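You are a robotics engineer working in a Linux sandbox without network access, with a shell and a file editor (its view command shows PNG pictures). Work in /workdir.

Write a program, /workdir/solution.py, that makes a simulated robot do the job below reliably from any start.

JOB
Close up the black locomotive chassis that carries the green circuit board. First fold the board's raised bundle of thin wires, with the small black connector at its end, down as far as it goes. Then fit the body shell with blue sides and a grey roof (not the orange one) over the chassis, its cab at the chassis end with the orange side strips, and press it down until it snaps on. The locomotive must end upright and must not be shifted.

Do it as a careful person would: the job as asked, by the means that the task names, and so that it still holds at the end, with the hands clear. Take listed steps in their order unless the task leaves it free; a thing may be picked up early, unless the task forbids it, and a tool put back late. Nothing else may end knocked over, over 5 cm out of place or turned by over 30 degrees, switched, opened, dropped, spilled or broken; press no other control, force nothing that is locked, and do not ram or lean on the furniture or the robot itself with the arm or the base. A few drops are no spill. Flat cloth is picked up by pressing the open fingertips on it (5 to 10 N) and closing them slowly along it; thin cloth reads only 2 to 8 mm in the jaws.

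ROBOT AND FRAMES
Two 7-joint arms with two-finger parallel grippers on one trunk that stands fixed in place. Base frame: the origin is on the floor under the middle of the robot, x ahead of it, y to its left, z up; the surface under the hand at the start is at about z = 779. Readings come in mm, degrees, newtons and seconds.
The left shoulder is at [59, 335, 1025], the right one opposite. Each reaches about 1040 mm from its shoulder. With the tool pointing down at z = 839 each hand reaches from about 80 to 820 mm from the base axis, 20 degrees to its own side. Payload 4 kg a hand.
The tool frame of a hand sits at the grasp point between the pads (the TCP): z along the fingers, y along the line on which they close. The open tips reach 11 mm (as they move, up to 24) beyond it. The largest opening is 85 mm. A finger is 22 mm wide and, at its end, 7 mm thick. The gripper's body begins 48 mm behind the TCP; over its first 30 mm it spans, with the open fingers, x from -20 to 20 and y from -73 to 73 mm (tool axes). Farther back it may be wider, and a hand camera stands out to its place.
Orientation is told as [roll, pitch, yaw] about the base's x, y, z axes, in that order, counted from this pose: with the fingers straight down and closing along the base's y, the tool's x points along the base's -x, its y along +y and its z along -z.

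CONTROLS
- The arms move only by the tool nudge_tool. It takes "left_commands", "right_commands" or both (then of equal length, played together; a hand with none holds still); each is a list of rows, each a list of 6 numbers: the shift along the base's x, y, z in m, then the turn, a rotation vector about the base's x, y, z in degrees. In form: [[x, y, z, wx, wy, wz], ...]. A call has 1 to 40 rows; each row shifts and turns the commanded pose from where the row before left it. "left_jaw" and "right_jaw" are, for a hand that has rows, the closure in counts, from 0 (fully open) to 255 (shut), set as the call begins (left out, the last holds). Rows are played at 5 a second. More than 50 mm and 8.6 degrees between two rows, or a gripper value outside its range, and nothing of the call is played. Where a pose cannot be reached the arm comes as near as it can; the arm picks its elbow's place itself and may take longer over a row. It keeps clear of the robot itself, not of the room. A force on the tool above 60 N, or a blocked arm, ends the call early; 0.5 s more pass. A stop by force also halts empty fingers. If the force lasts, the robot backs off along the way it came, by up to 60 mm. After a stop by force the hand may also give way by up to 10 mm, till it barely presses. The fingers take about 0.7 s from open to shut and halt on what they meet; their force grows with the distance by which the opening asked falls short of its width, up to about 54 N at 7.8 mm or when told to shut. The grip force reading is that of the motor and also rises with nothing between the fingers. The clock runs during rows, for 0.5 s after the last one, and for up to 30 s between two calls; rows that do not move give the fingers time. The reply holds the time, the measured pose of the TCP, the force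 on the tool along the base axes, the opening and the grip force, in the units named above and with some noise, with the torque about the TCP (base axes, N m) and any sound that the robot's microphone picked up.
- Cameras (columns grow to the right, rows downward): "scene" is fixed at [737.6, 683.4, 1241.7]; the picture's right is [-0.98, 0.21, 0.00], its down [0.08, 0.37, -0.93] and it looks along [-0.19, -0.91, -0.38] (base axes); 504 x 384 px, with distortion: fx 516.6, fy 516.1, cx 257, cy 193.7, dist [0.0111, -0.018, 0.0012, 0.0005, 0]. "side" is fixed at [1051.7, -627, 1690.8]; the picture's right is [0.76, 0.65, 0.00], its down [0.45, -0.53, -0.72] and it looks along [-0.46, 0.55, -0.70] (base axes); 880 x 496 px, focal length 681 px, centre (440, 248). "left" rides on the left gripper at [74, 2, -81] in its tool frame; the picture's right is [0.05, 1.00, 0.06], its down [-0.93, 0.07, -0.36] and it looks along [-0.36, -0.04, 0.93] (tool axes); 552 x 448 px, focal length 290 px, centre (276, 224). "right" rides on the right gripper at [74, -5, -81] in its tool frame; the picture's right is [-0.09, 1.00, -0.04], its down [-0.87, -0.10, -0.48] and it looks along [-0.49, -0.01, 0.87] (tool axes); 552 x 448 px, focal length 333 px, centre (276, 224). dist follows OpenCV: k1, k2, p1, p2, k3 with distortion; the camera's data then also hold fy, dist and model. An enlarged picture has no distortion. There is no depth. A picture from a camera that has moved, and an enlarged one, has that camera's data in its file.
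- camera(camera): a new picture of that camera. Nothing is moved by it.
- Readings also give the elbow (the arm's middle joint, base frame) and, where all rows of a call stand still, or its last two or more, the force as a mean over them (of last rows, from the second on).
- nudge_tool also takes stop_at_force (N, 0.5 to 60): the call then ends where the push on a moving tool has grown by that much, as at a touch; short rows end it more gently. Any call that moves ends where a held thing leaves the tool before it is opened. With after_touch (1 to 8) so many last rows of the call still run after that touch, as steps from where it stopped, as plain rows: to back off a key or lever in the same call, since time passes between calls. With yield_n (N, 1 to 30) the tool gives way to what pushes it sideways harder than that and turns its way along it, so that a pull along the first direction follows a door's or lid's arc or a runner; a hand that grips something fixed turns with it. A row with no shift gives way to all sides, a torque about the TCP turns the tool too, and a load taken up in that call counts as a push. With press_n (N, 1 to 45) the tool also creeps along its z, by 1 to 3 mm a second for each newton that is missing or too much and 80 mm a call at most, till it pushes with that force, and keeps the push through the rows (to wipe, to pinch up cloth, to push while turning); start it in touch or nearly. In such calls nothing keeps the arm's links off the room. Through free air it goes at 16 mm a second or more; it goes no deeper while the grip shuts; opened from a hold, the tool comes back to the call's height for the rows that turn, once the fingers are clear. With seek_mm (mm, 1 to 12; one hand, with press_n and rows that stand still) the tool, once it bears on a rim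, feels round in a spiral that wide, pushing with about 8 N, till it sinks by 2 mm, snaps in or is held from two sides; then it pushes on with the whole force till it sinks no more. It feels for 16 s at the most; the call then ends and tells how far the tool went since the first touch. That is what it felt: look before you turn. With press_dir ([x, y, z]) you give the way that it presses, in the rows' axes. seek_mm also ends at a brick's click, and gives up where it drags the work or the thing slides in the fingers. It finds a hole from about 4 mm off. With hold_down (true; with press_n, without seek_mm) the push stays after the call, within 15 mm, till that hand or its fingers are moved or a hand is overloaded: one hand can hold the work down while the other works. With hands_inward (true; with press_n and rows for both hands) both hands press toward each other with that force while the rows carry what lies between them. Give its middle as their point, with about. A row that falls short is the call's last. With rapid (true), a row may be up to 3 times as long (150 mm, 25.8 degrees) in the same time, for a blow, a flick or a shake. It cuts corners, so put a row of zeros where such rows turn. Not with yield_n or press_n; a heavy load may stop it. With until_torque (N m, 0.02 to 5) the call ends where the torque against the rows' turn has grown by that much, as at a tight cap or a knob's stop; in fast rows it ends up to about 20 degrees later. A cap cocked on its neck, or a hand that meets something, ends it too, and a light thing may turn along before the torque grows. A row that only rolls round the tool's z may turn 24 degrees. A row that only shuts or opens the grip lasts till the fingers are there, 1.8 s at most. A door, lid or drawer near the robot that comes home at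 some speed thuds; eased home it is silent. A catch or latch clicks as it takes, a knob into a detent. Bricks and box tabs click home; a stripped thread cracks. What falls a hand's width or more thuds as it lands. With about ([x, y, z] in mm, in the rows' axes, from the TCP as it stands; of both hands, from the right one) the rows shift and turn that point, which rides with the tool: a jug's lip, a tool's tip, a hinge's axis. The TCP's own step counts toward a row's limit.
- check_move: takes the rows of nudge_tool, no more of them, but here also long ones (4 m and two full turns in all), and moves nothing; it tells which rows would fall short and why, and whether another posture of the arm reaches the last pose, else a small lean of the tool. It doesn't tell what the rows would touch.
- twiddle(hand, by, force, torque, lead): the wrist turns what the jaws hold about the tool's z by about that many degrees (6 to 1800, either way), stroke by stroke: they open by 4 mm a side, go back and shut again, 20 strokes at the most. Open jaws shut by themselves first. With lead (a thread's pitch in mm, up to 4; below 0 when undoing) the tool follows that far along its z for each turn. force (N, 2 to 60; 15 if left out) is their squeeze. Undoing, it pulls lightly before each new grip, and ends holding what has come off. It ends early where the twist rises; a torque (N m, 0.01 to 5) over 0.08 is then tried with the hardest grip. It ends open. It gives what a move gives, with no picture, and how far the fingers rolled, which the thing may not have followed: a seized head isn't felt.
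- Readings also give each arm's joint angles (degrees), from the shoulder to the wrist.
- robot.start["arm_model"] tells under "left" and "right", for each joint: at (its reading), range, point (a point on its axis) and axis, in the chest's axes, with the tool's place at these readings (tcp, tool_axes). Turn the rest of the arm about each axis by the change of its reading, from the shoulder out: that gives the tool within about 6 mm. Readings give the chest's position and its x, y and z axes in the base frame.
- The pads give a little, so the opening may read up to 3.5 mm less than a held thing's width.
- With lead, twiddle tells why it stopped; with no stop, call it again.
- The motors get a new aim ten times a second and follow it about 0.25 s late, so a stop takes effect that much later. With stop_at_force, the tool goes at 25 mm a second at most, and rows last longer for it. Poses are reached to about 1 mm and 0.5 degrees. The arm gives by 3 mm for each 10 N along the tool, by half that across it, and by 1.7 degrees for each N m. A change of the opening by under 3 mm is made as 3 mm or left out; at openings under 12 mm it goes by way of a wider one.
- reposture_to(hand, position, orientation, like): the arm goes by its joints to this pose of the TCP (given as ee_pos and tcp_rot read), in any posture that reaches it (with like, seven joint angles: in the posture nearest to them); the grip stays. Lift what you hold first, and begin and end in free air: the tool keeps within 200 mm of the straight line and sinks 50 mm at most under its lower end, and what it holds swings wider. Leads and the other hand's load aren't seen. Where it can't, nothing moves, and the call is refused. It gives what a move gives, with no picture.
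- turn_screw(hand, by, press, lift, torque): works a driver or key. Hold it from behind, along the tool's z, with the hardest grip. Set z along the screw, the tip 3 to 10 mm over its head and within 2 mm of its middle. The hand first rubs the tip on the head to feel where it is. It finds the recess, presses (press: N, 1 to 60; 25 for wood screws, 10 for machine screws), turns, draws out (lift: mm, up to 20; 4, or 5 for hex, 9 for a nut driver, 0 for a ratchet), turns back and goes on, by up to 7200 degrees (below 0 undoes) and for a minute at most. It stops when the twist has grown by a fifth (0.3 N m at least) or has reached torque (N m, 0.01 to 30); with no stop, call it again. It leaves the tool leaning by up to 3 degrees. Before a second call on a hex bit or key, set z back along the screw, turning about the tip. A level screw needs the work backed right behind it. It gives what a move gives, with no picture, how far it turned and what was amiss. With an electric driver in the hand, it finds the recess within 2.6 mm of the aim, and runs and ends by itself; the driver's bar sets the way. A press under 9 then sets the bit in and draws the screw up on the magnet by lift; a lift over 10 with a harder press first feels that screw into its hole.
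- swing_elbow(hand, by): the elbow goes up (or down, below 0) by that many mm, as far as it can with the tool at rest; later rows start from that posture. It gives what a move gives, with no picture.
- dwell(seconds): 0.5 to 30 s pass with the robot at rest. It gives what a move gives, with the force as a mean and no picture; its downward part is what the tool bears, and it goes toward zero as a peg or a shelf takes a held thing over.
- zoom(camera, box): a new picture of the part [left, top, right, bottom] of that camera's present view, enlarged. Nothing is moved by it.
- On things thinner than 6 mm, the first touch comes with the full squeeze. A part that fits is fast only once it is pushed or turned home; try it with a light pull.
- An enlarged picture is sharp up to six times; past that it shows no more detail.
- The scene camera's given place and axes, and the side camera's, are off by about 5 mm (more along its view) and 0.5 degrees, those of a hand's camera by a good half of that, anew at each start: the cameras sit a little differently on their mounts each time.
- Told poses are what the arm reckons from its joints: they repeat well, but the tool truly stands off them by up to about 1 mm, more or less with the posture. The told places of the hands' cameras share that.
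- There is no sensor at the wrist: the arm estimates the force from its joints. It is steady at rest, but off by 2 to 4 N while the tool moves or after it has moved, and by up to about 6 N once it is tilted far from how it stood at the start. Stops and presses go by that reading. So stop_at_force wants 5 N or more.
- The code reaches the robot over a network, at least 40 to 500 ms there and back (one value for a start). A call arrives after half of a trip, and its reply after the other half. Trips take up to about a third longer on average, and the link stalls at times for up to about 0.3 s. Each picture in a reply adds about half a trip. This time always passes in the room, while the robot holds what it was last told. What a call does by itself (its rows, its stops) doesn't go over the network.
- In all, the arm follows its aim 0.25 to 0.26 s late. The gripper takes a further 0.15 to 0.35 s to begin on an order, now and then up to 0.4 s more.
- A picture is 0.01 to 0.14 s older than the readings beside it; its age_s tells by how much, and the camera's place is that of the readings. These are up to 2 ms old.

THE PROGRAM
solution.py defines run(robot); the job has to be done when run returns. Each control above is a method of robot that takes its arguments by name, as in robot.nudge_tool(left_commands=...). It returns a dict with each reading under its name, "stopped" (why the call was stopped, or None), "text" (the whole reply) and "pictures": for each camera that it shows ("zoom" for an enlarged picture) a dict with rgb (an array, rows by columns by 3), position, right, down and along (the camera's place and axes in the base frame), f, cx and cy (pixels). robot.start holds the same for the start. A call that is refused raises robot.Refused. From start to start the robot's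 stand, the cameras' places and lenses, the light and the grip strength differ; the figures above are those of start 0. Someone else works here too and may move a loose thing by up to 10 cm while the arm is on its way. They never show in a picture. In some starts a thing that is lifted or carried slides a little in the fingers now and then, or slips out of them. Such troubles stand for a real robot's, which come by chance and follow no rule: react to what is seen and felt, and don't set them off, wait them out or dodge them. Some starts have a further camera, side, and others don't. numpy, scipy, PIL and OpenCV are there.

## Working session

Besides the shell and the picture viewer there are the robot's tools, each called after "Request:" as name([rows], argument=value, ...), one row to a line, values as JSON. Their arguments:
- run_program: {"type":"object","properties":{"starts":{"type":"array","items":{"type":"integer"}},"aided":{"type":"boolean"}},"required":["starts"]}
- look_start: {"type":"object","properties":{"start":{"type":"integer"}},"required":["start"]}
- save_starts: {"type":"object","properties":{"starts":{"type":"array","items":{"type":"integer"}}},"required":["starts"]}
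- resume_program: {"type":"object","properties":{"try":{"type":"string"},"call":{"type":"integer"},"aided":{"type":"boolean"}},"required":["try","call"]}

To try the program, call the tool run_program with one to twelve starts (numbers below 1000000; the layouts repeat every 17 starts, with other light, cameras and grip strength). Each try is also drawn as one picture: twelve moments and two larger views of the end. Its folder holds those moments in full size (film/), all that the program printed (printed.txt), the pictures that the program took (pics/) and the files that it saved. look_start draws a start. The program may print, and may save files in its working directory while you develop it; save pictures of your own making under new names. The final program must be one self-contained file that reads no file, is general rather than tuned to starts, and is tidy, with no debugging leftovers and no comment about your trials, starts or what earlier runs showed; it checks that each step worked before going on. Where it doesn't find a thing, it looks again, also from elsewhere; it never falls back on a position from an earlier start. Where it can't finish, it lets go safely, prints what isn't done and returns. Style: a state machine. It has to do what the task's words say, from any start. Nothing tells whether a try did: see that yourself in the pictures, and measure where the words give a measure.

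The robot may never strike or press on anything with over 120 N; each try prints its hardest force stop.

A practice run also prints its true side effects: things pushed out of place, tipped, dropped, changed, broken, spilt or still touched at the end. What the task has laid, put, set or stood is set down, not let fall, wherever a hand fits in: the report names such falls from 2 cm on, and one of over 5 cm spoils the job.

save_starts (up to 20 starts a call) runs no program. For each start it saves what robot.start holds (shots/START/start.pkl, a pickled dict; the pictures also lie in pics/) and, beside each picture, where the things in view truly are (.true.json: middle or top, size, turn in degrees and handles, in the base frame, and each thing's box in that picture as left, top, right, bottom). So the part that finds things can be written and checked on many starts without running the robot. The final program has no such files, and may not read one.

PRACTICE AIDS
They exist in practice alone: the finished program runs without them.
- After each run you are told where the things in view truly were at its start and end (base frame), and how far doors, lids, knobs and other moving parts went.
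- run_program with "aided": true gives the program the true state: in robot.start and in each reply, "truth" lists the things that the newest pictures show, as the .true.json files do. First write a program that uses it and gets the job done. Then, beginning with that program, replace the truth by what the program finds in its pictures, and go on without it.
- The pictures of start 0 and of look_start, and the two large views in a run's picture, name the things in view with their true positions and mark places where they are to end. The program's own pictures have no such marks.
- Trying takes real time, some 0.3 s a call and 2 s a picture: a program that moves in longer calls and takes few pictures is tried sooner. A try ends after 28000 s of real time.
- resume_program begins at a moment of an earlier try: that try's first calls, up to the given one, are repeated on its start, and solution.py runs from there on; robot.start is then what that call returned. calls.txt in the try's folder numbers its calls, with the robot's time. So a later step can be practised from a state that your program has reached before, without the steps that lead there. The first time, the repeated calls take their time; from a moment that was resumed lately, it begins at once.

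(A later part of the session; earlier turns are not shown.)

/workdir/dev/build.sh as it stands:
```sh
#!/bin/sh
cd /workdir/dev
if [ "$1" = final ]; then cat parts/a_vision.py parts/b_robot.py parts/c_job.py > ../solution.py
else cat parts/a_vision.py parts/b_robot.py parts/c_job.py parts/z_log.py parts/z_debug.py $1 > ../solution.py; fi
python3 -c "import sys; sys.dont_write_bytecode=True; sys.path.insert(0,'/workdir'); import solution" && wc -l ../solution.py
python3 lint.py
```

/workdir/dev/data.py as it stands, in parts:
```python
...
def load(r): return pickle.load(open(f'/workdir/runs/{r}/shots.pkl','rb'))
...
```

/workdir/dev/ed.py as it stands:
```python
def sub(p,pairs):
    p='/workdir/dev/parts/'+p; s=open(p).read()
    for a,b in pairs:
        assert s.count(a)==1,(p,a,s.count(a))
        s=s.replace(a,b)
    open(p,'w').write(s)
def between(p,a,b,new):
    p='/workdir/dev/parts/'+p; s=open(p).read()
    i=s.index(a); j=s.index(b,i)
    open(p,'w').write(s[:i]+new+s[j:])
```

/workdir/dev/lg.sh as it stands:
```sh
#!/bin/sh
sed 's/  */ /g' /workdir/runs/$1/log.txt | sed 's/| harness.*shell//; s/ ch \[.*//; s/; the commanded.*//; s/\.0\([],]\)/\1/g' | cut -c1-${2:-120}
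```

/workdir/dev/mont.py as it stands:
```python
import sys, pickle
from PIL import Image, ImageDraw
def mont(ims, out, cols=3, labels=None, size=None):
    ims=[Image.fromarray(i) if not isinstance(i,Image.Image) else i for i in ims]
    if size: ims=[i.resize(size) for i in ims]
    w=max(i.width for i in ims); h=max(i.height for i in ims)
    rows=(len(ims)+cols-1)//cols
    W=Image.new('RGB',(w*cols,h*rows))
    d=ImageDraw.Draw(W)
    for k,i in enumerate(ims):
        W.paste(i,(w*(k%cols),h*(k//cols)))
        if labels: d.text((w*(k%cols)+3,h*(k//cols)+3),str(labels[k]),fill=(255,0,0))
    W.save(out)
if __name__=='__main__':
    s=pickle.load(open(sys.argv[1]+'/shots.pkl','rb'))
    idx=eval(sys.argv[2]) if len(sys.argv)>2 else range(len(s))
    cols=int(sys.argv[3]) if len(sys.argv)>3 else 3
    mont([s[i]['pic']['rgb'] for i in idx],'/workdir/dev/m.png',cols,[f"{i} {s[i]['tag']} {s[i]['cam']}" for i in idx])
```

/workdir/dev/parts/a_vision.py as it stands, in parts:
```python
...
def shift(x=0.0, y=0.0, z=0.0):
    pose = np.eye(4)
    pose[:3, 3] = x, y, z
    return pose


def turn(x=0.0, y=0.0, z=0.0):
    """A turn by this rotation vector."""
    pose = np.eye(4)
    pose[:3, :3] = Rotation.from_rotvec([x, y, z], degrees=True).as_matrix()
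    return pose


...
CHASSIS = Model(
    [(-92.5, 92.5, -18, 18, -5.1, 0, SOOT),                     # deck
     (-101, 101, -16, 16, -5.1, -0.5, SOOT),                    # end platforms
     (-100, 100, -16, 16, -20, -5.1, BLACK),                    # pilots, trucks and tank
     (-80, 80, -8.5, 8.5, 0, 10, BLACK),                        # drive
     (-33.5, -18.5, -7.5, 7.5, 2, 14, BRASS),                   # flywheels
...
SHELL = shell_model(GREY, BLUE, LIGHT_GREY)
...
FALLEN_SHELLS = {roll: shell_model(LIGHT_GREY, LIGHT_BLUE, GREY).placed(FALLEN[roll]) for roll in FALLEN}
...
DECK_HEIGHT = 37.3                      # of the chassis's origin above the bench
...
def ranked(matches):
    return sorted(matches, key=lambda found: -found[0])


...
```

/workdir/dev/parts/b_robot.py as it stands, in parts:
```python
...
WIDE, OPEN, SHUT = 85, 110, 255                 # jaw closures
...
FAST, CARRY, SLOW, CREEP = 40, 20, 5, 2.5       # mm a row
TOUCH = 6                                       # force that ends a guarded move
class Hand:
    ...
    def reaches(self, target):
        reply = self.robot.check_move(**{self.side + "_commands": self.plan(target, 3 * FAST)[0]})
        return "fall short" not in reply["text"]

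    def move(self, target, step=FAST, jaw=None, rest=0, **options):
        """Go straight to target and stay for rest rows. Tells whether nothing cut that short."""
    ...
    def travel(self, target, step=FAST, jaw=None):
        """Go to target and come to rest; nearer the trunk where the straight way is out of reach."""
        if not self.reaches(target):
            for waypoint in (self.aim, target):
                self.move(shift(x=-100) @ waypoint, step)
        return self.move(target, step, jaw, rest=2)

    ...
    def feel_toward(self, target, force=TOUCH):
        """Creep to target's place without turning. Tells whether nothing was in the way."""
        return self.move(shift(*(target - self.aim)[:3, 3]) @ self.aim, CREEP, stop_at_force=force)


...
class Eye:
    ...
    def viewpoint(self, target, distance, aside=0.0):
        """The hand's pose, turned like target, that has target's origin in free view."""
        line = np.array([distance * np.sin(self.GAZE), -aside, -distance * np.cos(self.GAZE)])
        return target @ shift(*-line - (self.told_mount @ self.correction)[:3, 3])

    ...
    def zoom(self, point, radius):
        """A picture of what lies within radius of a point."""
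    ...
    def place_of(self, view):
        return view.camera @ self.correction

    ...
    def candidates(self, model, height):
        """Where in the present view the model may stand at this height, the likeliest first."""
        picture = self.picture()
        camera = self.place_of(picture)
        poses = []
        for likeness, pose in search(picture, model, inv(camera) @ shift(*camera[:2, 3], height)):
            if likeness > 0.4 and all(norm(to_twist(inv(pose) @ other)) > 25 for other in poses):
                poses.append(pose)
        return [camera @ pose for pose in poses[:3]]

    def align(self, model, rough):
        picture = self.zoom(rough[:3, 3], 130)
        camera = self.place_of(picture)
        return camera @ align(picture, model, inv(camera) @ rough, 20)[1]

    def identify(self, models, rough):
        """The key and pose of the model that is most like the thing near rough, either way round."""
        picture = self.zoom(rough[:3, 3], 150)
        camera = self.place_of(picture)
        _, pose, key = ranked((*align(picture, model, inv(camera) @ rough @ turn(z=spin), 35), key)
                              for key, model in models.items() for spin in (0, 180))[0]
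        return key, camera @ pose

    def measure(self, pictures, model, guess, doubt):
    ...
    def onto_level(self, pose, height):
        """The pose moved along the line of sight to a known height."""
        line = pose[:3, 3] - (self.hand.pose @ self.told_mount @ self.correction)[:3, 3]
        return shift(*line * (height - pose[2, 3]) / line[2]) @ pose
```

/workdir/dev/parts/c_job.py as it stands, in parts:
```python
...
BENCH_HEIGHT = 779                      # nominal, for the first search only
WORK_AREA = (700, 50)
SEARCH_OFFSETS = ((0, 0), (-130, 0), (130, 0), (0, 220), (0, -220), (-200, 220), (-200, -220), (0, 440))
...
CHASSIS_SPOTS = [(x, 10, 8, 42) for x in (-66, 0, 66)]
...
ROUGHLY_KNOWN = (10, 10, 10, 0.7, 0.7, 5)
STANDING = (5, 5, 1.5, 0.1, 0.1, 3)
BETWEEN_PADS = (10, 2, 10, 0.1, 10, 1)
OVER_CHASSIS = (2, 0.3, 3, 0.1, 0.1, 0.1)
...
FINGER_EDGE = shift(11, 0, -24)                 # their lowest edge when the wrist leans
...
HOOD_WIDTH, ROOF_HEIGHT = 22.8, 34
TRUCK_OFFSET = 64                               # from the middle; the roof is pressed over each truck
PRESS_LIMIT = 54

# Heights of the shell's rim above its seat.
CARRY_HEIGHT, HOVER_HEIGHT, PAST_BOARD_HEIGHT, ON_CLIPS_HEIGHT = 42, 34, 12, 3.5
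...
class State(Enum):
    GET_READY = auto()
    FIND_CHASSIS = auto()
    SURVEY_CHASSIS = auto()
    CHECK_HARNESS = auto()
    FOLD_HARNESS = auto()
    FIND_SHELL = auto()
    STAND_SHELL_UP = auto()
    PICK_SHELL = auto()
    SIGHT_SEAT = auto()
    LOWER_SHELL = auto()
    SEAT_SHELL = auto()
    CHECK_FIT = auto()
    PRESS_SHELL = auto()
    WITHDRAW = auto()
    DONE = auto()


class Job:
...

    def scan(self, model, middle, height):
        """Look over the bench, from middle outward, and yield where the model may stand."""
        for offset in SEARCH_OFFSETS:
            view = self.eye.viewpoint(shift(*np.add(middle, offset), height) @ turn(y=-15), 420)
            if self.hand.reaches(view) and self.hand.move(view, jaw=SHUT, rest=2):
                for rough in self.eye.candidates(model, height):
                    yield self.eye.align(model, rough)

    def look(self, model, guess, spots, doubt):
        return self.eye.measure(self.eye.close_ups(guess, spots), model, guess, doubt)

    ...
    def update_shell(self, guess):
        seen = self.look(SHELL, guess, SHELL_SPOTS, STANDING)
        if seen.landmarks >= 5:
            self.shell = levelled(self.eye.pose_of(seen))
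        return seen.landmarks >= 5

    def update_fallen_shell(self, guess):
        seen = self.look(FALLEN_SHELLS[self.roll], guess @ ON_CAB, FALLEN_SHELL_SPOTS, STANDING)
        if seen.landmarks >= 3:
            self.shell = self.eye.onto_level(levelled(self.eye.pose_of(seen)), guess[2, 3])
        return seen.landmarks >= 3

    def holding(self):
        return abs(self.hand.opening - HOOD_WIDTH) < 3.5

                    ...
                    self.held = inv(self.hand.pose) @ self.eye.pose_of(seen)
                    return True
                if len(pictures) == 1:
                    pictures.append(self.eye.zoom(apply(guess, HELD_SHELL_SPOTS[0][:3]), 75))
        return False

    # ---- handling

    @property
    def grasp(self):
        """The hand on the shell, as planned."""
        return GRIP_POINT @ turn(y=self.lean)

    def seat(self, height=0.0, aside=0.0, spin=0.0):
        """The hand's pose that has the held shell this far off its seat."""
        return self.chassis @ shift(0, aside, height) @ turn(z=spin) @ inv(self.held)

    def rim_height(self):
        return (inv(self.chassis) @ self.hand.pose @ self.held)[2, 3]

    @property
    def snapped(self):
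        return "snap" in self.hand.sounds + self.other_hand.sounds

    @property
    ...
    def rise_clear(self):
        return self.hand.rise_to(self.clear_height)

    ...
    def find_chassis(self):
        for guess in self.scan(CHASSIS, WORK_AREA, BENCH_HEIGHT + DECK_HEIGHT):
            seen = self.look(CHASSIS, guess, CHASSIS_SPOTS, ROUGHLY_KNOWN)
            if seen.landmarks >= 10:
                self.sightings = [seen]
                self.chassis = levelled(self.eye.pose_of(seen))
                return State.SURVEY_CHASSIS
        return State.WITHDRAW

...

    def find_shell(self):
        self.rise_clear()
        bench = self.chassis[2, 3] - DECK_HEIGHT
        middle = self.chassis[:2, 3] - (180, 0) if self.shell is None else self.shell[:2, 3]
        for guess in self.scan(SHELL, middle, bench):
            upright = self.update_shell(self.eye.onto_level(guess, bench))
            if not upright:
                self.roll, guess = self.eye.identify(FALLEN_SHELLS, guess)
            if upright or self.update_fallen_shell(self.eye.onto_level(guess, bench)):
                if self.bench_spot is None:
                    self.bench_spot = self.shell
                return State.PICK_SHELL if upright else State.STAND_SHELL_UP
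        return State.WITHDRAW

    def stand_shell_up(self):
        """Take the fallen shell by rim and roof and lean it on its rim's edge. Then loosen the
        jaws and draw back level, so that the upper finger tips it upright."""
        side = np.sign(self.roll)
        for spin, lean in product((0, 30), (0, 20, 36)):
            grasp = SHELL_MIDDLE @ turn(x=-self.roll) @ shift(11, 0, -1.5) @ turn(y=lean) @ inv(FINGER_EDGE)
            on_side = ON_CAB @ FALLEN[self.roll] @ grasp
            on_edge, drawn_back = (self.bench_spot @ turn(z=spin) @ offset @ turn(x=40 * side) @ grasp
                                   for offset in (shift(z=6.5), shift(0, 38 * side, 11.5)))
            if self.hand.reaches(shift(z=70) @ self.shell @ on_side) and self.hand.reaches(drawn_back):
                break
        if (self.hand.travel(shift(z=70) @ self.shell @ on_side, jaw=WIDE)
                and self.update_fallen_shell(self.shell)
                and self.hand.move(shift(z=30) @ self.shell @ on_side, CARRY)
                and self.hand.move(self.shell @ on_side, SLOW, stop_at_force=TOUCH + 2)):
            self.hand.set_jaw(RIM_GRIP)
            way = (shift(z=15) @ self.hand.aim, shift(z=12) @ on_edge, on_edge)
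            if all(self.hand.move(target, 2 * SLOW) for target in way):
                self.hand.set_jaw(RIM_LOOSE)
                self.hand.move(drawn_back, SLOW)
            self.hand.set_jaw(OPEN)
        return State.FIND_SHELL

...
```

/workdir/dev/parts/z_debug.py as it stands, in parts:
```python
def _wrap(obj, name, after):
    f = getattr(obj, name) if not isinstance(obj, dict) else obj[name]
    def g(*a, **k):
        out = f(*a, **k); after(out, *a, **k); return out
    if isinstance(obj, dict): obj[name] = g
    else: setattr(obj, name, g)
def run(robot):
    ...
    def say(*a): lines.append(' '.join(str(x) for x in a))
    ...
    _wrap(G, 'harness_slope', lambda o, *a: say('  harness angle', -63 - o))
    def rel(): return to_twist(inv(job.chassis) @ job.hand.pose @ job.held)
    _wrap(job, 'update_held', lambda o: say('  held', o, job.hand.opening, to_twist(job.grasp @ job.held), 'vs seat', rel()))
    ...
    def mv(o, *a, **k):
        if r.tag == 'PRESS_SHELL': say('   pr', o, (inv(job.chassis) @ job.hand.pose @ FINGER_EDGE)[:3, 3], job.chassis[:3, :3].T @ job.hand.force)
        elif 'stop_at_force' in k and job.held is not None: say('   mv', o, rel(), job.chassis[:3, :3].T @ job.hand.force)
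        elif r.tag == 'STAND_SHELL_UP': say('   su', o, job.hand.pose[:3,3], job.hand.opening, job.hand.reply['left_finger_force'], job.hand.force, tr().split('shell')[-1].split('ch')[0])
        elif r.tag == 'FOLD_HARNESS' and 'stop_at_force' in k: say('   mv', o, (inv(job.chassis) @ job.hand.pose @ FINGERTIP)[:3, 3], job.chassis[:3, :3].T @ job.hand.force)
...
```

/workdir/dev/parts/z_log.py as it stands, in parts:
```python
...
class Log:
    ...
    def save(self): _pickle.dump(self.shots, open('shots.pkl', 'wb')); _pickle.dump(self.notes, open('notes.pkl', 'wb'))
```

View /workdir/dev/v.png

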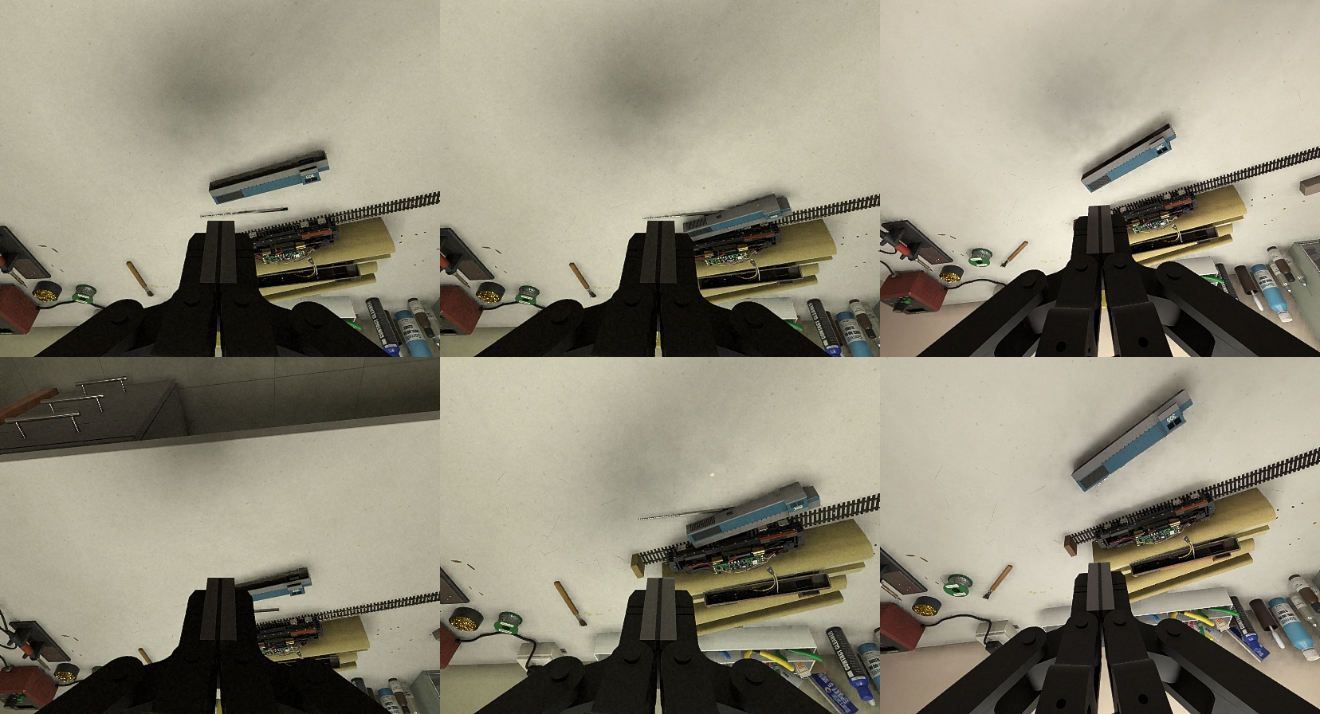

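```bash
cd /workdir/dev; ./lg.sh 029_start23 130 | grep -A14 "== STAND" | head -50; ./lg.sh 029_start23 150 | tail -n 60 | head -24; grep -n " 60[0-9]\.[0-9] s\| 59[5-9]\.[0-9] s" ../runs/029_start23/calls.txt; grep -n " 21[0-9]\.[0-9] s" ../runs/029_start29/calls.txt; ./lg.sh 029_start29 150 | grep "==" | head -20; nproc
```

```text
== STAND_SHELL_UP t 118.3 shot 26  [625, -55, 795] -55.0 90
 su True [616.50 -42.50 890.60] 56.8 0.1 [-0.10 2.00 0.00] [625, -55, 795] -55.0 90 
 measure None 4 [-0.77 0.61 -1.54 -0.01 -0.03 0.00]
 su True [616.50 -43.80 850.60] 56.8 0.1 [-0.70 0.70 0.80] [625, -55, 795] -55.0 90 
 su True [616.30 -43.60 820.40] 56.8 0.0 [-0.10 1.50 1.30] [625, -55, 795] -55.0 90 
 su True [616.40 -43.60 820.60] 33.1 16.0 [ 0.00 1.40 1.40] [624, -56, 795] -54.0 90 
 !! stopped in row 2 (left hand): the held thing left the tool
 su False [616.50 -43.40 835.80] 28.9 0.2 [ 0.00 0.30 0.40] [626, -55, 799] -58.0 112 
 su True [616.50 -43.40 835.50] 48.8 0.1 [-0.30 0.10 0.40] [634, -51, 795] -60.0 90 
== FIND_SHELL t 153.0 shot 27  [634, -51, 795] -60.0 90
 search 0.55@[622, -43, 800] 0.55@[623, -43, 798] 0.55@[623, -43, 798] 0.24@[521, -38, 803] 0.20@[516, -12, 769]
 measure SHELL 1 [ 1.70 1.42 -0.14 -0.00 -0.00 -0.49]
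 measure None 6 [-1.90 -1.80 -3.02 -0.02 -0.07 2.65]
== STAND_SHELL_UP t 159.3 shot 32  [634, -51, 795] -60.0 90
 su True [627.20 -37.50 890.40] 56.8 0.1 [-0.90 1.20 0.10] [634, -51, 795] -60.0 90 
 measure None 4 [-0.46 0.98 -1.36 -0.01 -0.03 0.16]
 su True [626.40 -38.30 850.30] 56.8 0.1 [-0.40 -0.40 -0.30] [634, -51, 795] -60.0 90 
 su True [626.00 -39.00 820.50] 56.8 0.1 [-0.20 -0.30 0.30] [634, -51, 795] -60.0 90 
 su True [626.10 -38.90 821.00] 33.1 16.4 [ 0.00 -0.20 0.40] [632, -52, 795] -60.0 90 
 !! stopped in row 2 (left hand): the held thing left the tool
 su False [626.10 -38.70 836.10] 30.8 0.0 [-0.70 -0.60 1.10] [632, -52, 795] -60.0 90 
 su True [626.10 -38.60 836.10] 48.8 0.0 [-0.90 -0.50 1.00] [632, -52, 795] -60.0 90 
== FIND_SHELL t 193.6 shot 33  [632, -52, 795] -60.0 90
 search 0.56@[631, -46, 785] 0.56@[632, -46, 784] 0.56@[632, -46, 784] 0.23@[522, -39, 801] 0.20@[504, -30, 765]
 measure SHELL 1 [ 0.20 -4.12 0.27 0.00 0.00 1.21]
 measure None 7 [-1.88 -1.92 -3.31 -0.03 -0.03 1.93]
== STAND_SHELL_UP t 199.9 shot 38  [632, -52, 795] -60.0 90
 su True [625.40 -38.30 889.80] 56.8 0.1 [-1.10 0.70 1.40] [632, -52, 795] -60.0 90 
 measure None 4 [-0.93 0.34 -1.25 -0.01 -0.03 0.14]
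 su True [625.00 -39.50 849.60] 56.8 0.0 [-0.30 1.60 1.20] [632, -52, 795] -60.0 90 
 su True [624.60 -40.00 820.50] 56.8 0.0 [-1.20 0.90 0.90] [632, -52, 795] -60.0 90 
 su True [624.60 -40.00 820.50] 33.5 16.7 [-1.20 0.90 1.20] [631, -53, 795] -60.0 90 
 su True [624.50 -40.00 835.40] 33.5 16.1 [-1.50 -0.10 0.20] [631, -53, 810] -60.0 90 
 su True [623.00 -58.80 826.50] 33.5 16.2 [ 0.20 0.10 -0.70] [615, -83, 812] -57.0 40 
 su True [622.70 -59.20 816.00] 33.1 16.8 [ 0.40 0.40 2.10] [615, -83, 801] -57.0 40 
 su True [622.90 -58.70 814.50] 38.4 0.0 [-0.10 0.70 2.00] [614, -83, 801] -57.0 43 
 su True [653.90 -38.20 818.90] 38.4 0.1 [ 1.20 0.00 0.10] [629, -75, 798] -57.0 0 
 su True [654.30 -37.80 819.00] 48.4 0.0 [ 1.30 -0.10 0.30] [629, -75, 798] -57.0 0 
== FIND_SHELL t 246.2 shot 39  [629, -75, 798] -57.0 0
 search 0.75@[626, -75, 778] 0.75@[626, -75, 779] 0.75@[626, -75, 779] 0.25@[509, -62, 799] 0.18@[506, -39, 763]
 measure SHELL 8 [-1.38 -1.04 -1.44 -0.02 0.01 -0.45]
--
== STAND_SHELL_UP t 298.5 shot 47  [660, -25, 795] -46.0 90
 su True [660.30 -26.20 888.00] 56.8 0.1 [ 0.80 0.50 0.30] [660, -25, 795] -46.0 90 
 measure None 4 [-0.45 0.13 -0.77 -0.00 -0.00 0.09]
 su True [660.50 -26.30 847.20] 56.8 0.0 [-1.90 0.20 -0.70] [660, -25, 795] -46.0 90 
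 su True [660.70 -26.50 817.30] 56.8 0.0 [-1.00 -0.50 0.30] [660, -25, 795] -46.0 90 
 su True [660.90 -26.70 817.70] 33.1 15.5 [-1.00 -0.30 0.20] [660, -25, 795] -46.0 90 
 su True [660.70 -27.00 832.50] 33.1 15.1 [-1.10 0.40 -0.50] [660, -25, 810] -46.0 90 
 su True [620.80 -80.40 826.00] 33.1 15.5 [ 0.50 0.10 0.30] [635, -70, 812] -56.0 40 
 su True [679.20 -10.20 835.40] 33.1 16.3 [-0.50 0.80 0.80] [683, -17, 810] -68.0 90 
 su True [613.90 -74.20 826.80] 33.1 16.9 [-0.70 0.00 0.60] [635, -70, 811] -56.0 40 
 su True [614.10 -74.40 816.10] 33.1 17.1 [-0.60 0.00 3.50] [635, -70, 801] -56.0 40 
 su True [613.90 -74.30 815.30] 38.4 0.0 [-1.00 0.10 2.20] [637, -69, 801] -56.0 45 
 su True [582.40 -95.70 820.10] 38.4 0.0 [-0.90 -0.60 2.30] [622, -79, 798] -56.0 0 
 su True [582.40 -95.60 819.80] 48.4 0.0 [-0.90 -0.50 2.20] [622, -79, 798] -56.0 0 
== FIND_SHELL t 565.0 shot 78  [622, -79, 798] -56.0 0
 search 0.68@[620, -80, 777] 0.68@[620, -80, 777] 0.33@[682, -177, 798] 0.26@[522, -58, 761] 0.24@[525, 25, 781]
 measure SHELL 8 [-1.44 -0.62 -0.54 -0.02 -0.02 -0.12]
== PICK_SHELL t 571.2 shot 81  [622, -79, 798] -56.0 0
 measure SHELL 5 [-0.10 0.55 0.15 -0.00 -0.01 0.22]
 measure SHELL 5 [-0.02 -0.07 0.20 -0.01 -0.03 -0.03]
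== SIGHT_SEAT t 598.5 shot 83  [621, -80, 878] -57.0 0
 !! stopped in row 7 (left hand): the held thing left the tool
 held False 15.6 [ 0.00 0.00 -0.00 0.00 -0.00 0.00] vs seat [ 52.32 118.42 43.63 0.22 0.21 4.35]
== FIND_SHELL t 603.1 shot 83  [765, 34, 796] -63.0 85
 search 0.48@[941, 79, 794] 0.32@[877, 74, 769] 0.29@[410, -75, 760] 0.28@[485, -51, 799] 0.14@[633, 297, 789]
 measure SHELL 2 [-2.20 0.55 1.91 0.02 0.05 -3.89]
 measure None 0 [-0.00 0.00 0.00 -0.00 0.00 0.00]
 search 0.40@[308, -85, 798] 0.38@[300, 13, 799] 0.31@[584, 361, 778] 0.30@[391, -194, 791] 0.28@[347, 147, 802]
 search 0.49@[922, 73, 797] 0.49@[923, 73, 796] 0.48@[966, 65, 767] 0.25@[650, -70, 786] 0.19@[575, -124, 804]
 measure SHELL 1 [-1.29 -1.05 -0.11 0.00 -0.00 0.37]
 measure None 0 [-0.00 0.00 0.00 -0.00 0.00 0.00]
 measure SHELL 1 [ 3.65 -1.15 -0.15 0.00 0.00 0.17]
273:273 596.8 s nudge_tool
274:274 598.5 s nudge_tool
275:275 600.5 s nudge_tool
276:276 603.1 s nudge_tool
277:277 603.4 s check_move
278:278 607.9 s nudge_tool
279:279 608.2 s camera
96:96 212.3 s nudge_tool
97:97 213.5 s nudge_tool
98:98 214.4 s nudge_tool
99:99 214.7 s check_move
100:100 219.6 s nudge_tool
101:101 219.9 s camera
== GET_READY t 0.0 shot 1  [479, 83, 791] -66.0 0
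== FIND_CHASSIS t 21.7 shot 1  [479, 83, 791] -66.0 0
== SURVEY_CHASSIS t 24.1 shot 6  [479, 83, 791] -66.0 0
== CHECK_HARNESS t 50.5 shot 15  [479, 83, 791] -66.0 0
== FOLD_HARNESS t 55.8 shot 16  [479, 83, 791] -66.0 0
== CHECK_HARNESS t 65.6 shot 16  [479, 83, 791] -66.0 0
== FOLD_HARNESS t 67.2 shot 17  [479, 83, 791] -66.0 0
== CHECK_HARNESS t 75.4 shot 17  [479, 83, 791] -66.0 0
== FIND_SHELL t 77.0 shot 18  [479, 83, 791] -66.0 0
== LAY -1
== FIND_SHELL t 119.2 shot 21  [475, 101, 789] -61.0 90
== STAND_SHELL_UP t 125.5 shot 26  [475, 101, 789] -61.0 90
== FIND_SHELL t 169.8 shot 27  [481, 84, 791] -65.0 0
== LAY 1
== FIND_SHELL t 213.5 shot 30  [520, 129, 792] -55.0 76
== WITHDRAW t 363.7 shot 78  [520, 129, 792] -55.0 76
2
```

```bash
cd /workdir; ls shots | tr '\n' ' '; python3 - <<'E'
import json,glob,os
rows=[]
for d in sorted(glob.glob('shots/*'),key=lambda s:int(os.path.basename(s))):
    T={}
    for f in glob.glob(d+'/**/*.true.json',recursive=True):
        j=json.load(open(f)); 
        for t in (j if isinstance(j,list) else j['things']): T[t['name']]=t
    c=T.get('locomotive chassis'); s=T.get('blue spare shell')
    if c and s: rows.append((int(os.path.basename(d)),c['yaw'],s['yaw'],s['tilt'],*s['size'],*c['size']))
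import numpy as np
r=np.array(rows); print(len(r)); print(r.min(0)); print(r.max(0))
E
```

```text
0 1 10 11 12 13 14 15 16 17 18 19 2 20 21 22 23 24 25 26 27 28 29 3 30 31 32 33 34 35 36 4 5 6 7 8 9 34
[  0. -83. -96.   0. 184.  35.  36. 208.  36.  43.]
[ 35. -70. -50.   0. 184.  35.  36. 208.  36.  43.]
```

Request:
save_starts(starts=[500,1501,2502,3503,14504,25505,36506,47507,58508,69509,170510,281511,392512,403513,514514,625515,736516,847517,958518,999519])

```text
shots/500: start.pkl, pics/000_scene.true.json, pics/000_right.true.json, pics/000_left.true.json, pics/000_side.true.json
shots/1501: start.pkl, pics/000_scene.true.json, pics/000_right.true.json, pics/000_left.true.json, pics/000_side.true.json
shots/2502: start.pkl, pics/000_scene.true.json, pics/000_right.true.json, pics/000_left.true.json, pics/000_side.true.json
shots/3503: start.pkl, pics/000_scene.true.json, pics/000_right.true.json, pics/000_left.true.json, pics/000_side.true.json
shots/14504: start.pkl, pics/000_scene.true.json, pics/000_right.true.json, pics/000_left.true.json, pics/000_side.true.json
shots/25505: start.pkl, pics/000_scene.true.json, pics/000_right.true.json, pics/000_left.true.json, pics/000_side.true.json
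shots/36506: start.pkl, pics/000_scene.true.json, pics/000_right.true.json, pics/000_left.true.json, pics/000_side.true.json
shots/47507: start.pkl, pics/000_scene.true.json, pics/000_right.true.json, pics/000_left.true.json, pics/000_side.true.json
shots/58508: start.pkl, pics/000_scene.true.json, pics/000_right.true.json, pics/000_left.true.json, pics/000_side.true.json
shots/69509: start.pkl, pics/000_scene.true.json, pics/000_right.true.json, pics/000_left.true.json, pics/000_side.true.json
shots/170510: start.pkl, pics/000_scene.true.json, pics/000_right.true.json, pics/000_left.true.json, pics/000_side.true.json
shots/281511: start.pkl, pics/000_scene.true.json, pics/000_right.true.json, pics/000_left.true.json, pics/000_side.true.json
shots/392512: start.pkl, pics/000_scene.true.json, pics/000_right.true.json, pics/000_left.true.json, pics/000_side.true.json
shots/403513: start.pkl, pics/000_scene.true.json, pics/000_right.true.json, pics/000_left.true.json, pics/000_side.true.json
shots/514514: start.pkl, pics/000_scene.true.json, pics/000_right.true.json, pics/000_left.true.json, pics/000_side.true.json
shots/625515: start.pkl, pics/000_scene.true.json, pics/000_right.true.json, pics/000_left.true.json, pics/000_side.true.json
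shots/736516: start.pkl, pics/000_scene.true.json, pics/000_right.true.json, pics/000_left.true.json, pics/000_side.true.json
shots/847517: start.pkl, pics/000_scene.true.json, pics/000_right.true.json, pics/000_left.true.json, pics/000_side.true.json
shots/958518: start.pkl, pics/000_scene.true.json, pics/000_right.true.json, pics/000_left.true.json, pics/000_side.true.json
shots/999519: start.pkl, pics/000_scene.true.json, pics/000_right.true.json, pics/000_left.true.json, pics/000_side.true.json
```

```bash
cd /workdir; python3 - <<'E'
import json,glob,os
for d in sorted(glob.glob('shots/*'),key=lambda s:int(os.path.basename(s))):
    n=int(os.path.basename(d))
    if n<100: continue
    T={}
    for f in glob.glob(d+'/**/*.true.json',recursive=True):
        j=json.load(open(f)); 
        for t in (j if isinstance(j,list) else j['things']): T[t['name']]=t
    c=T.get('locomotive chassis'); s=T.get('blue spare shell'); h=T.get('wire harness')
    print(n,n%17,c and (c['centre'],c['yaw'],c['size']),s and (s['centre'],s['yaw'],s['tilt'],s['size']),h and h.get('now'))
E
```

```text
500 7 ([614.0, 32.0, 826.0], -77.0, [208.0, 36.0, 43.0]) ([424.0, -44.0, 804.0], -85.0, 0, [184.0, 35.0, 36.0]) -40.0
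1501 5 ([756.0, 17.0, 818.0], -79.0, [208.0, 36.0, 43.0]) ([549.0, -44.0, 796.0], -75.0, 0, [184.0, 35.0, 36.0]) -40.0
2502 3 ([669.0, 17.0, 822.0], -79.0, [208.0, 36.0, 43.0]) ([474.0, -39.0, 800.0], -96.0, 0, [184.0, 35.0, 36.0]) -40.0
3503 1 ([650.0, 38.0, 814.0], -80.0, [208.0, 36.0, 43.0]) ([453.0, -21.0, 792.0], -96.0, 0, [184.0, 35.0, 36.0]) -40.0
14504 3 ([669.0, 17.0, 822.0], -79.0, [208.0, 36.0, 43.0]) ([474.0, -39.0, 800.0], -96.0, 0, [184.0, 35.0, 36.0]) -40.0
25505 5 ([756.0, 17.0, 818.0], -79.0, [208.0, 36.0, 43.0]) ([549.0, -44.0, 796.0], -75.0, 0, [184.0, 35.0, 36.0]) -40.0
36506 7 ([614.0, 32.0, 826.0], -77.0, [208.0, 36.0, 43.0]) ([424.0, -44.0, 804.0], -85.0, 0, [184.0, 35.0, 36.0]) -40.0
47507 9 ([613.0, 57.0, 819.0], -77.0, [208.0, 36.0, 43.0]) ([431.0, -20.0, 796.0], -64.0, 0, [184.0, 35.0, 36.0]) -40.0
58508 11 ([676.0, 85.0, 810.0], -71.0, [208.0, 36.0, 43.0]) ([495.0, -18.0, 788.0], -81.0, 0, [184.0, 35.0, 36.0]) -40.0
69509 13 ([663.0, 141.0, 811.0], -70.0, [208.0, 36.0, 43.0]) ([488.0, 39.0, 789.0], -50.0, 0, [184.0, 35.0, 36.0]) -40.0
170510 0 ([749.0, 14.0, 819.0], -72.0, [208.0, 36.0, 43.0]) ([574.0, -80.0, 797.0], -83.0, 0, [184.0, 35.0, 36.0]) -40.0
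281511 8 ([796.0, -9.0, 824.0], -78.0, [208.0, 36.0, 43.0]) ([599.0, -74.0, 802.0], -71.0, 0, [184.0, 35.0, 36.0]) -40.0
392512 16 ([638.0, 79.0, 825.0], -74.0, [208.0, 36.0, 43.0]) ([444.0, -18.0, 803.0], -74.0, 0, [184.0, 35.0, 36.0]) -40.0
403513 1 ([650.0, 38.0, 814.0], -80.0, [208.0, 36.0, 43.0]) ([453.0, -21.0, 792.0], -96.0, 0, [184.0, 35.0, 36.0]) -40.0
514514 9 ([613.0, 57.0, 819.0], -77.0, [208.0, 36.0, 43.0]) ([431.0, -21.0, 796.0], -64.0, 0, [184.0, 35.0, 36.0]) -40.0
625515 0 ([749.0, 14.0, 819.0], -72.0, [208.0, 36.0, 43.0]) ([574.0, -80.0, 797.0], -83.0, 0, [184.0, 35.0, 36.0]) -40.0
736516 8 ([796.0, -9.0, 824.0], -78.0, [208.0, 36.0, 43.0]) ([599.0, -74.0, 802.0], -71.0, 0, [184.0, 35.0, 36.0]) -40.0
847517 16 ([638.0, 79.0, 825.0], -74.0, [208.0, 36.0, 43.0]) ([444.0, -18.0, 803.0], -74.0, 0, [184.0, 35.0, 36.0]) -40.0
958518 7 ([614.0, 32.0, 826.0], -77.0, [208.0, 36.0, 43.0]) ([424.0, -44.0, 804.0], -85.0, 0, [184.0, 35.0, 36.0]) -40.0
999519 4 ([652.0, 98.0, 821.0], -71.0, [208.0, 36.0, 43.0]) ([463.0, 10.0, 799.0], -88.0, 0, [184.0, 35.0, 36.0]) -40.0
```

```bash
cd /workdir/dev; cp -r parts parts_v1; cat > e1.py <<'E'
from ed import *
B='parts/b_robot.py'; C='parts/c_job.py'
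sub(B,[('''        return [camera @ pose for pose in poses[:3]]
''','''        return [camera @ pose for pose in poses[:3]]
'''),
('''        """The key and pose of the model that is most like the thing near rough, either way round."""
        picture = self.zoom(rough[:3, 3], 150)
        camera = self.place_of(picture)
        _, pose, key = ranked((*align(picture, model, inv(camera) @ rough @ turn(z=spin), 35), key)
                              for key, model in models.items() for spin in (0, 180))[0]
        return key, camera @ pose
''','''        """The likeness, pose and key of the model that is most like the thing near rough."""
        picture = self.zoom(rough[:3, 3], 150)
        camera = self.place_of(picture)
        likeness, pose, key = ranked((*align(picture, model, inv(camera) @ rough @ turn(z=spin), 35), key)
                                     for key, model in models.items() for spin in (0, 180))[0]
        return likeness, camera @ pose, key
''')])
sub(C,[('''    def scan(self, model, middle, height):
        """Look over the bench, from middle outward, and yield where the model may stand."""
        for offset in SEARCH_OFFSETS:
            view = self.eye.viewpoint(shift(*np.add(middle, offset), height) @ turn(y=-15), 420)
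            if self.hand.reaches(view) and self.hand.move(view, jaw=SHUT, rest=2):
                for rough in self.eye.candidates(model, height):
                    yield self.eye.align(model, rough)
''','''    def overlook(self, x, y, z):
        view = self.eye.viewpoint(shift(x, y, z) @ turn(y=-15), 420)
        return self.hand.reaches(view) and self.hand.move(view, jaw=SHUT, rest=2)

    def scan(self, models, middle, height):
        """Look over the bench, from middle outward, and yield which model may stand where."""
        for offset in SEARCH_OFFSETS:
            if self.overlook(*np.add(middle, offset), height):
                for model in models:
                    for rough in self.eye.candidates(model, height):
                        yield model, rough
'''),
('''        for guess in self.scan(CHASSIS, WORK_AREA, BENCH_HEIGHT + DECK_HEIGHT):
            seen = self.look(CHASSIS, guess, CHASSIS_SPOTS, ROUGHLY_KNOWN)
''','''        for _, rough in self.scan([CHASSIS], WORK_AREA, BENCH_HEIGHT + DECK_HEIGHT):
            seen = self.look(CHASSIS, self.eye.align(CHASSIS, rough), CHASSIS_SPOTS, ROUGHLY_KNOWN)
'''),
('''FALLEN_SHELL_SPOTS, STANDING)''','''FALLEN_SHELL_SPOTS, LYING)'''),
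('''BETWEEN_PADS =''','''LYING = (5, 5, 1.5, 5, 1, 3)
BETWEEN_PADS ='''),
('''    def holding(self):''','''    def recognise_fallen_shell(self, rough):
        """Look squarely at what may be the shell on one of its sides."""
        if not self.overlook(*rough[:3, 3]):
            return False
        likeness, guess, self.roll = self.eye.identify(FALLEN_SHELLS, rough)
        return likeness > 0.6 and self.update_fallen_shell(self.eye.onto_level(guess, self.bench_height))

    def holding(self):'''),
('''    @property
    def clear_height(self):''','''    @property
    def bench_height(self):
        return self.chassis[2, 3] - DECK_HEIGHT

    def room_beside_chassis(self, pose):
        return (inv(self.chassis) @ pose)[1, 3]

    @property
    def clear_height(self):'''),
('''    STAND_SHELL_UP = auto()
''','''    DRAW_SHELL_CLEAR = auto()
    STAND_SHELL_UP = auto()
'''),
])
between(C,'    def find_shell(self):','    def stand_shell_up(self):','''    def find_shell(self):
        """It may stand anywhere, or have fallen over near where it was."""
        self.rise_clear()
        middle = self.chassis[:2, 3] - (180, 0) if self.shell is None else self.shell[:2, 3]
        for model, rough in self.scan([SHELL, FALLEN_SHELLS[90]], middle, self.bench_height):
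            if model is SHELL:
                found = self.update_shell(self.eye.onto_level(self.eye.align(SHELL, rough), self.bench_height))
            else:
                found = (norm(rough[:2, 3] - middle) < 250 and self.room_beside_chassis(rough) > 20
                         and self.recognise_fallen_shell(rough))
            if found and self.room_beside_chassis(self.shell) < FINGER_ROOM:
                return State.DRAW_SHELL_CLEAR
            if found:
                self.bench_spot = self.shell if self.bench_spot is None else self.bench_spot
                return State.PICK_SHELL if model is SHELL else State.STAND_SHELL_UP
        return State.WITHDRAW

    def draw_shell_clear(self):
        """Slide the shell away from the chassis under the shut fingertips, to make room for a grip."""
        above = self.shell @ shift(z=ROOF_HEIGHT + 12) @ turn(y=self.lean) @ inv(FINGER_EDGE)
        if (self.hand.travel(shift(z=50) @ above, jaw=SHUT)
                and self.hand.move(above, SLOW, stop_at_force=TOUCH + 2)
                and not self.hand.feel_toward(shift(z=-26) @ above)):
            self.hand.move(shift(z=-2) @ self.hand.aim, CREEP)
            self.hand.move(shift(*FINGER_ROOM * self.chassis[:3, 1]) @ self.hand.aim, SLOW)
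        return State.FIND_SHELL

''')
sub(C,[('PRESS_LIMIT = 54\n','PRESS_LIMIT = 54\nFINGER_ROOM = 75                                # between the middles of shell and chassis, for a grip\n')])
E
cat ed.py; python3 -B e1.py; ./build.sh; grep -n "def stand_shell_up" -B3 -A3 parts/c_job.py
```

```text
def sub(p,pairs):
    p='/workdir/dev/parts/'+p; s=open(p).read()
    for a,b in pairs:
        assert s.count(a)==1,(p,a,s.count(a))
        s=s.replace(a,b)
    open(p,'w').write(s)
def between(p,a,b,new):
    p='/workdir/dev/parts/'+p; s=open(p).read()
    i=s.index(a); j=s.index(b,i)
    open(p,'w').write(s[:i]+new+s[j:])
1041 ../solution.py
undefined: {'HOOK'} set() set()
unused: {'d', 'true_shell', 'true_chassis'} long: []
290-                return State.PICK_SHELL if upright else State.STAND_SHELL_UP
291-        return State.WITHDRAW
292-
293:    def stand_shell_up(self):
294-        """Take the fallen shell by rim and roof and lean it on its rim's edge. Then loosen the
295-        jaws and draw back level, so that the upper finger tips it upright."""
296-        side = np.sign(self.roll)Traceback (most recent call last):
  File "/workdir/dev/e1.py", line 3, in <module>
    sub(B,[('''        return [camera @ pose for pose in poses[:3]]
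    ~~~^^^^^^^^^^^^^^^^^^^^^^^^^^^^^^^^^^^^^^^^^^^^^^^^^^^^^^^^^^^^
    ''','''        return [camera @ pose for pose in poses[:3]]
    ^^^^^^^^^^^^^^^^^^^^^^^^^^^^^^^^^^^^^^^^^^^^^^^^^^^^^^^^^^^
    ...<12 lines>...
            return likeness, camera @ pose, key
            ^^^^^^^^^^^^^^^^^^^^^^^^^^^^^^^^^^^
    ''')])
    ^^^^^^
  File "/workdir/dev/ed.py", line 2, in sub
    p='/workdir/dev/parts/'+p; s=open(p).read()
                                 ~~~~^^^
FileNotFoundError: [Errno 2] No such file or directory: '/workdir/dev/parts/parts/b_robot.py'
```

```bash
cd /workdir/dev; sed -i "s#B='parts/b_robot.py'; C='parts/c_job.py'#B='b_robot.py'; C='c_job.py'#" e1.py; python3 -B e1.py; cat > e2.py <<'E'
from ed import *
C='c_job.py'
sub(C,[('''    def room_beside_chassis(self, pose):
        return (inv(self.chassis) @ pose)[1, 3]
''','''    def off_track(self, pose):
        """The level way from the chassis's centre line to a pose."""
        return (inv(self.chassis) @ pose)[1, 3] * self.chassis[:3, 1]
'''),
('self.room_beside_chassis(rough) > 20','norm(self.off_track(rough)) > 20'),
('self.room_beside_chassis(self.shell) < FINGER_ROOM','norm(self.off_track(self.shell)) < FINGER_ROOM'),
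('''            self.hand.move(shift(*FINGER_ROOM * self.chassis[:3, 1]) @ self.hand.aim, SLOW)
''','''            self.hand.move(shift(*FINGER_ROOM * away / norm(away)) @ self.hand.aim, SLOW)
'''),
('''        above = self.shell @ shift(z=ROOF_HEIGHT + 12)''','''        away = self.off_track(self.shell)
        above = self.shell @ shift(z=ROOF_HEIGHT + 12)''')])
sub('z_debug.py',[("elif r.tag == 'STAND_SHELL_UP'","elif r.tag in ('STAND_SHELL_UP', 'DRAW_SHELL_CLEAR')"),
("    def rel():","    _wrap(job.eye, 'identify', lambda o, *a: say('  identify %.2f' % o[0], o[1][:3, 3], o[2]))\n    def rel():")])
E
python3 -B e2.py; ./build.sh
```

```text
1078 ../solution.py
undefined: {'HOOK'} set() set()
unused: {'true_chassis', 'true_shell', 'd'} long: []
```

Request:
resume_program(try="029_start23", call=276, aided=true)

```text
start 23: the program ran to its end; ended at 872 s after 86 calls; force stops 0; side effects: spare shell tipped; picture: runs/032_start23/film.png
truly, at the start (base frame, mm): wire harness middle [807.0, 66.0, 850.0], turned to -40.0 degrees (shut -100.0, open 0.0); locomotive chassis middle [821.0, 17.0, 820.0], turned -71.0 degrees; blue spare shell middle [626.0, -77.0, 798.0], turned -56.0 degrees
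truly, at the end (base frame, mm): wire harness middle [808.0, 64.0, 841.0], turned to -98.9 degrees (shut -100.0, open 0.0); locomotive chassis middle [822.0, 17.0, 820.0], turned -71.0 degrees; blue spare shell middle [744.0, 27.0, 799.0], turned -63.0 degrees; harness socket middle [804.0, 76.0, 833.0], turned to -25.0 degrees (shut -25.0, open 90.0)
truly, parts that move: wire harness turns from -100 (shut) to 0 (open) degrees: -40 at the start, -98.9 to -40 on the way, -98.9 at the end; harness socket turns from -25 (shut) to 90 (open) degrees: -25 at the start, -25 to -25 on the way, -25 at the end; motor flywheel turns from 0 (shut) to 360 (open) degrees: 0 at the start, 0 to 0 on the way, 0 at the end; front truck turns from 0 (shut) to 4 (open) degrees: -0 at the start, -0 to -0 on the way, -0 at the end; rear truck swivel turns from 0 (shut) to 9 (open) degrees: -0 at the start, -0.2 to 0.1 on the way, -0.2 at the end; rear truck turns from 0 (shut) to 4 (open) degrees: 0 at the start, 0 to 0 on the way, 0 at the end; rear coupler turns from 0 (shut) to 18 (open) degrees: 0 at the start, 0 to 0 on the way, -0 at the end; orange motor lead turns from 0 (shut) to 40 (open) degrees: 0 at the start, 0 to 0 on the way, 0 at the end
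folded True fitted False sounds  lean 39 {'FIND_SHELL': 2}
```

```bash
cd /workdir/dev; ./lg.sh 032_start23 140 | sed -n '/FIND_SHELL/,$p' | head -50; cat > t13.py <<'E'
exec(open('data.py').read())
from PIL import Image
S=load(sys.argv[1])
idx=[int(a) for a in sys.argv[2:]]
ims=[cv2.resize(S[i]['pic']['rgb'],(440,357)) for i in idx]
ims+= [ims[0]*0]*(-len(ims)%3)
Image.fromarray(np.vstack([np.hstack(ims[k:k+3]) for k in range(0,len(ims),3)])).save('v.png')
E
python3 -B - <<'E'
exec(open('/workdir/dev/data.py').read())
S=load('032_start23')
print([(i,x['cam'],x['read']['time']) for i,x in enumerate(S) if x['tag']=='FIND_SHELL'][:24])
E
```

```text
== FIND_SHELL t 645.4 shot 16  [765, 34, 796] -63.0 85
 search 0.34@[724, 304, 775] 0.29@[482, 270, 793] 0.26@[443, 116, 799] 0.24@[648, 87, 777] 0.18@[522, 65, 786]
 search 0.54@[771, 36, 765] 0.53@[770, 36, 766] 0.52@[715, 279, 796] 0.52@[726, 237, 797] 0.41@[576, -382, 772]
 identify 0.68 [ 787.81 25.93 740.85] 90
 measure None 4 [ 3.28 4.39 -1.29 4.72 0.08 0.51]
== DRAW_SHELL_CLEAR t 676.1 shot 20  [765, 34, 796] -63.0 85
 su True [ 753.40 33.80 901.40] 0.0 51.7 [ 0.20 0.50 2.10] [765, 34, 796] -63.0 85 
 su True [ 753.40 33.90 851.00] 0.0 51.2 [-0.30 0.80 1.80] [765, 34, 796] -63.0 85 
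 !! stopped in row 11 (left hand): the force on the tool changed by as much as was asked
 su False [ 753.80 33.30 834.20] 0.0 51.8 [-0.60 -0.40 2.50] [766, 34, 796] -63.0 86 
 su True [ 754.00 33.30 834.10] 0.0 53.8 [-0.80 0.00 4.00] [766, 34, 796] -63.0 86 
 su True [ 681.50 9.90 831.70] 0.0 51.4 [ 0.00 0.50 1.00] [744, 27, 799] -63.0 175 
== FIND_SHELL t 694.9 shot 20  [744, 27, 799] -63.0 175
 search 0.38@[862, 33, 777] 0.38@[863, 33, 777] 0.38@[901, 120, 797] 0.38@[901, 120, 797] 0.22@[659, 44, 776]
 search 0.63@[1003, 176, 768] 0.63@[1003, 176, 768] 0.39@[863, 33, 767] 0.36@[736, 227, 795] 0.34@[866, 469, 770]
 search 0.39@[742, 26, 775] 0.29@[611, 78, 800] 0.25@[472, 264, 804] 0.20@[516, -24, 801] 0.17@[507, 86, 780]
 search 0.55@[712, 279, 797] 0.55@[712, 279, 796] 0.54@[722, 250, 796] 0.39@[477, 339, 781] 0.26@[880, 57, 786]
 search 0.49@[959, 21, 767] 0.49@[956, 23, 770] 0.35@[733, 32, 796] 0.30@[656, 143, 804] 0.26@[637, 282, 796]
 measure SHELL 2 [ 0.60 -1.06 -1.97 -0.02 0.04 0.54]
 search 0.67@[1025, 40, 793] 0.49@[667, -138, 769] 0.40@[847, 8, 786] 0.40@[849, 7, 784] 0.34@[716, 328, 776]
 identify 0.24 [ 639.71 -178.11 762.39] 90
 search 0.54@[363, 147, 775] 0.52@[662, 635, 795] 0.44@[360, 143, 768] 0.39@[896, 7, 769] 0.22@[465, 236, 779]
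 measure SHELL 2 [ 3.11 -0.70 3.16 -0.00 0.06 -1.85]
 measure SHELL 0 [ 0.00 0.00 0.00 0.00 -0.00 0.00]
 search 0.53@[666, 671, 795] 0.41@[900, -21, 766] 0.38@[710, 380, 771] 0.38@[711, 380, 770] 0.27@[577, 25, 799]
 search 0.40@[748, 30, 767] 0.40@[746, 29, 769] 0.32@[271, -265, 773] 0.29@[406, -313, 766] 0.23@[436, -180, 780]
 search 0.34@[427, -570, 796] 0.29@[430, -515, 786] 0.26@[567, -351, 800] 0.26@[568, -352, 799] 0.24@[560, -611, 785]
 search 0.42@[684, 601, 763] 0.42@[684, 601, 762] 0.31@[610, 550, 792] 0.29@[620, 426, 804] 0.27@[466, 290, 787]
 measure SHELL 1 [-4.12 -1.93 0.17 0.00 0.00 0.49]
 search 0.55@[967, 159, 795] 0.50@[680, 614, 762] 0.50@[681, 615, 762] 0.50@[680, 614, 764] 0.49@[853, 893, 769]
== WITHDRAW t 842.4 shot 41  [744, 27, 799] -63.0 175
 pR True [-257.37 616.14 259.04] [-1.13 1.96 0.30]
Not done: the blue shell is not snapped onto the chassis.
end  [744, 27, 799] -63.0 175
[(16, 'left', 650.7), (17, 'left', 650.7), (18, 'zoom', 676.1), (19, 'zoom', 676.1), (20, 'left', 701.3), (21, 'left', 701.3), (22, 'left', 725.2), (23, 'left', 725.2), (24, 'left', 750.4), (25, 'zoom', 750.4), (26, 'zoom', 750.4), (27, 'left', 750.4), (28, 'zoom', 777.9), (29, 'left', 784.8), (30, 'zoom', 784.8), (31, 'zoom', 784.8), (32, 'zoom', 784.8), (33, 'zoom', 784.8), (34, 'left', 784.8), (35, 'left', 815.1), (36, 'left', 815.1), (37, 'left', 842.4), (38, 'zoom', 842.4), (39, 'zoom', 842.4)]
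```

```bash
cd /workdir/dev; cat > e2.py <<'E'
from ed import *
C='c_job.py'
between(C,'    def draw_shell_clear(self):','    def stand_shell_up(self):','''    def draw_shell_clear(self):
        """Make room for a grip: slide the shell away from the chassis under the shut fingertips.
        They bear on its trailing edge, so that it doesn't roll."""
        away = self.off_track(self.shell) / norm(self.off_track(self.shell))
        above = shift(*-10 * away) @ self.shell @ shift(z=ROOF_HEIGHT + 12) @ turn(y=self.lean) @ inv(FINGER_EDGE)
        if (self.hand.travel(shift(z=50) @ above, jaw=SHUT)
                and self.hand.move(above, SLOW, stop_at_force=TOUCH + 2)
                and not self.hand.feel_toward(shift(z=-26) @ above)):
            self.hand.move(shift(z=-2) @ self.hand.aim, CREEP)
            self.hand.move(shift(*FINGER_ROOM * away) @ self.hand.aim, SLOW)
        return State.FIND_SHELL

''')
sub(C,[('FINGER_ROOM = 75','FINGER_ROOM = 62')])
E
python3 -B e2.py; ./build.sh
```

```text
1079 ../solution.py
undefined: {'HOOK'} set() set()
unused: {'true_shell', 'true_chassis', 'd'} long: [866]
```

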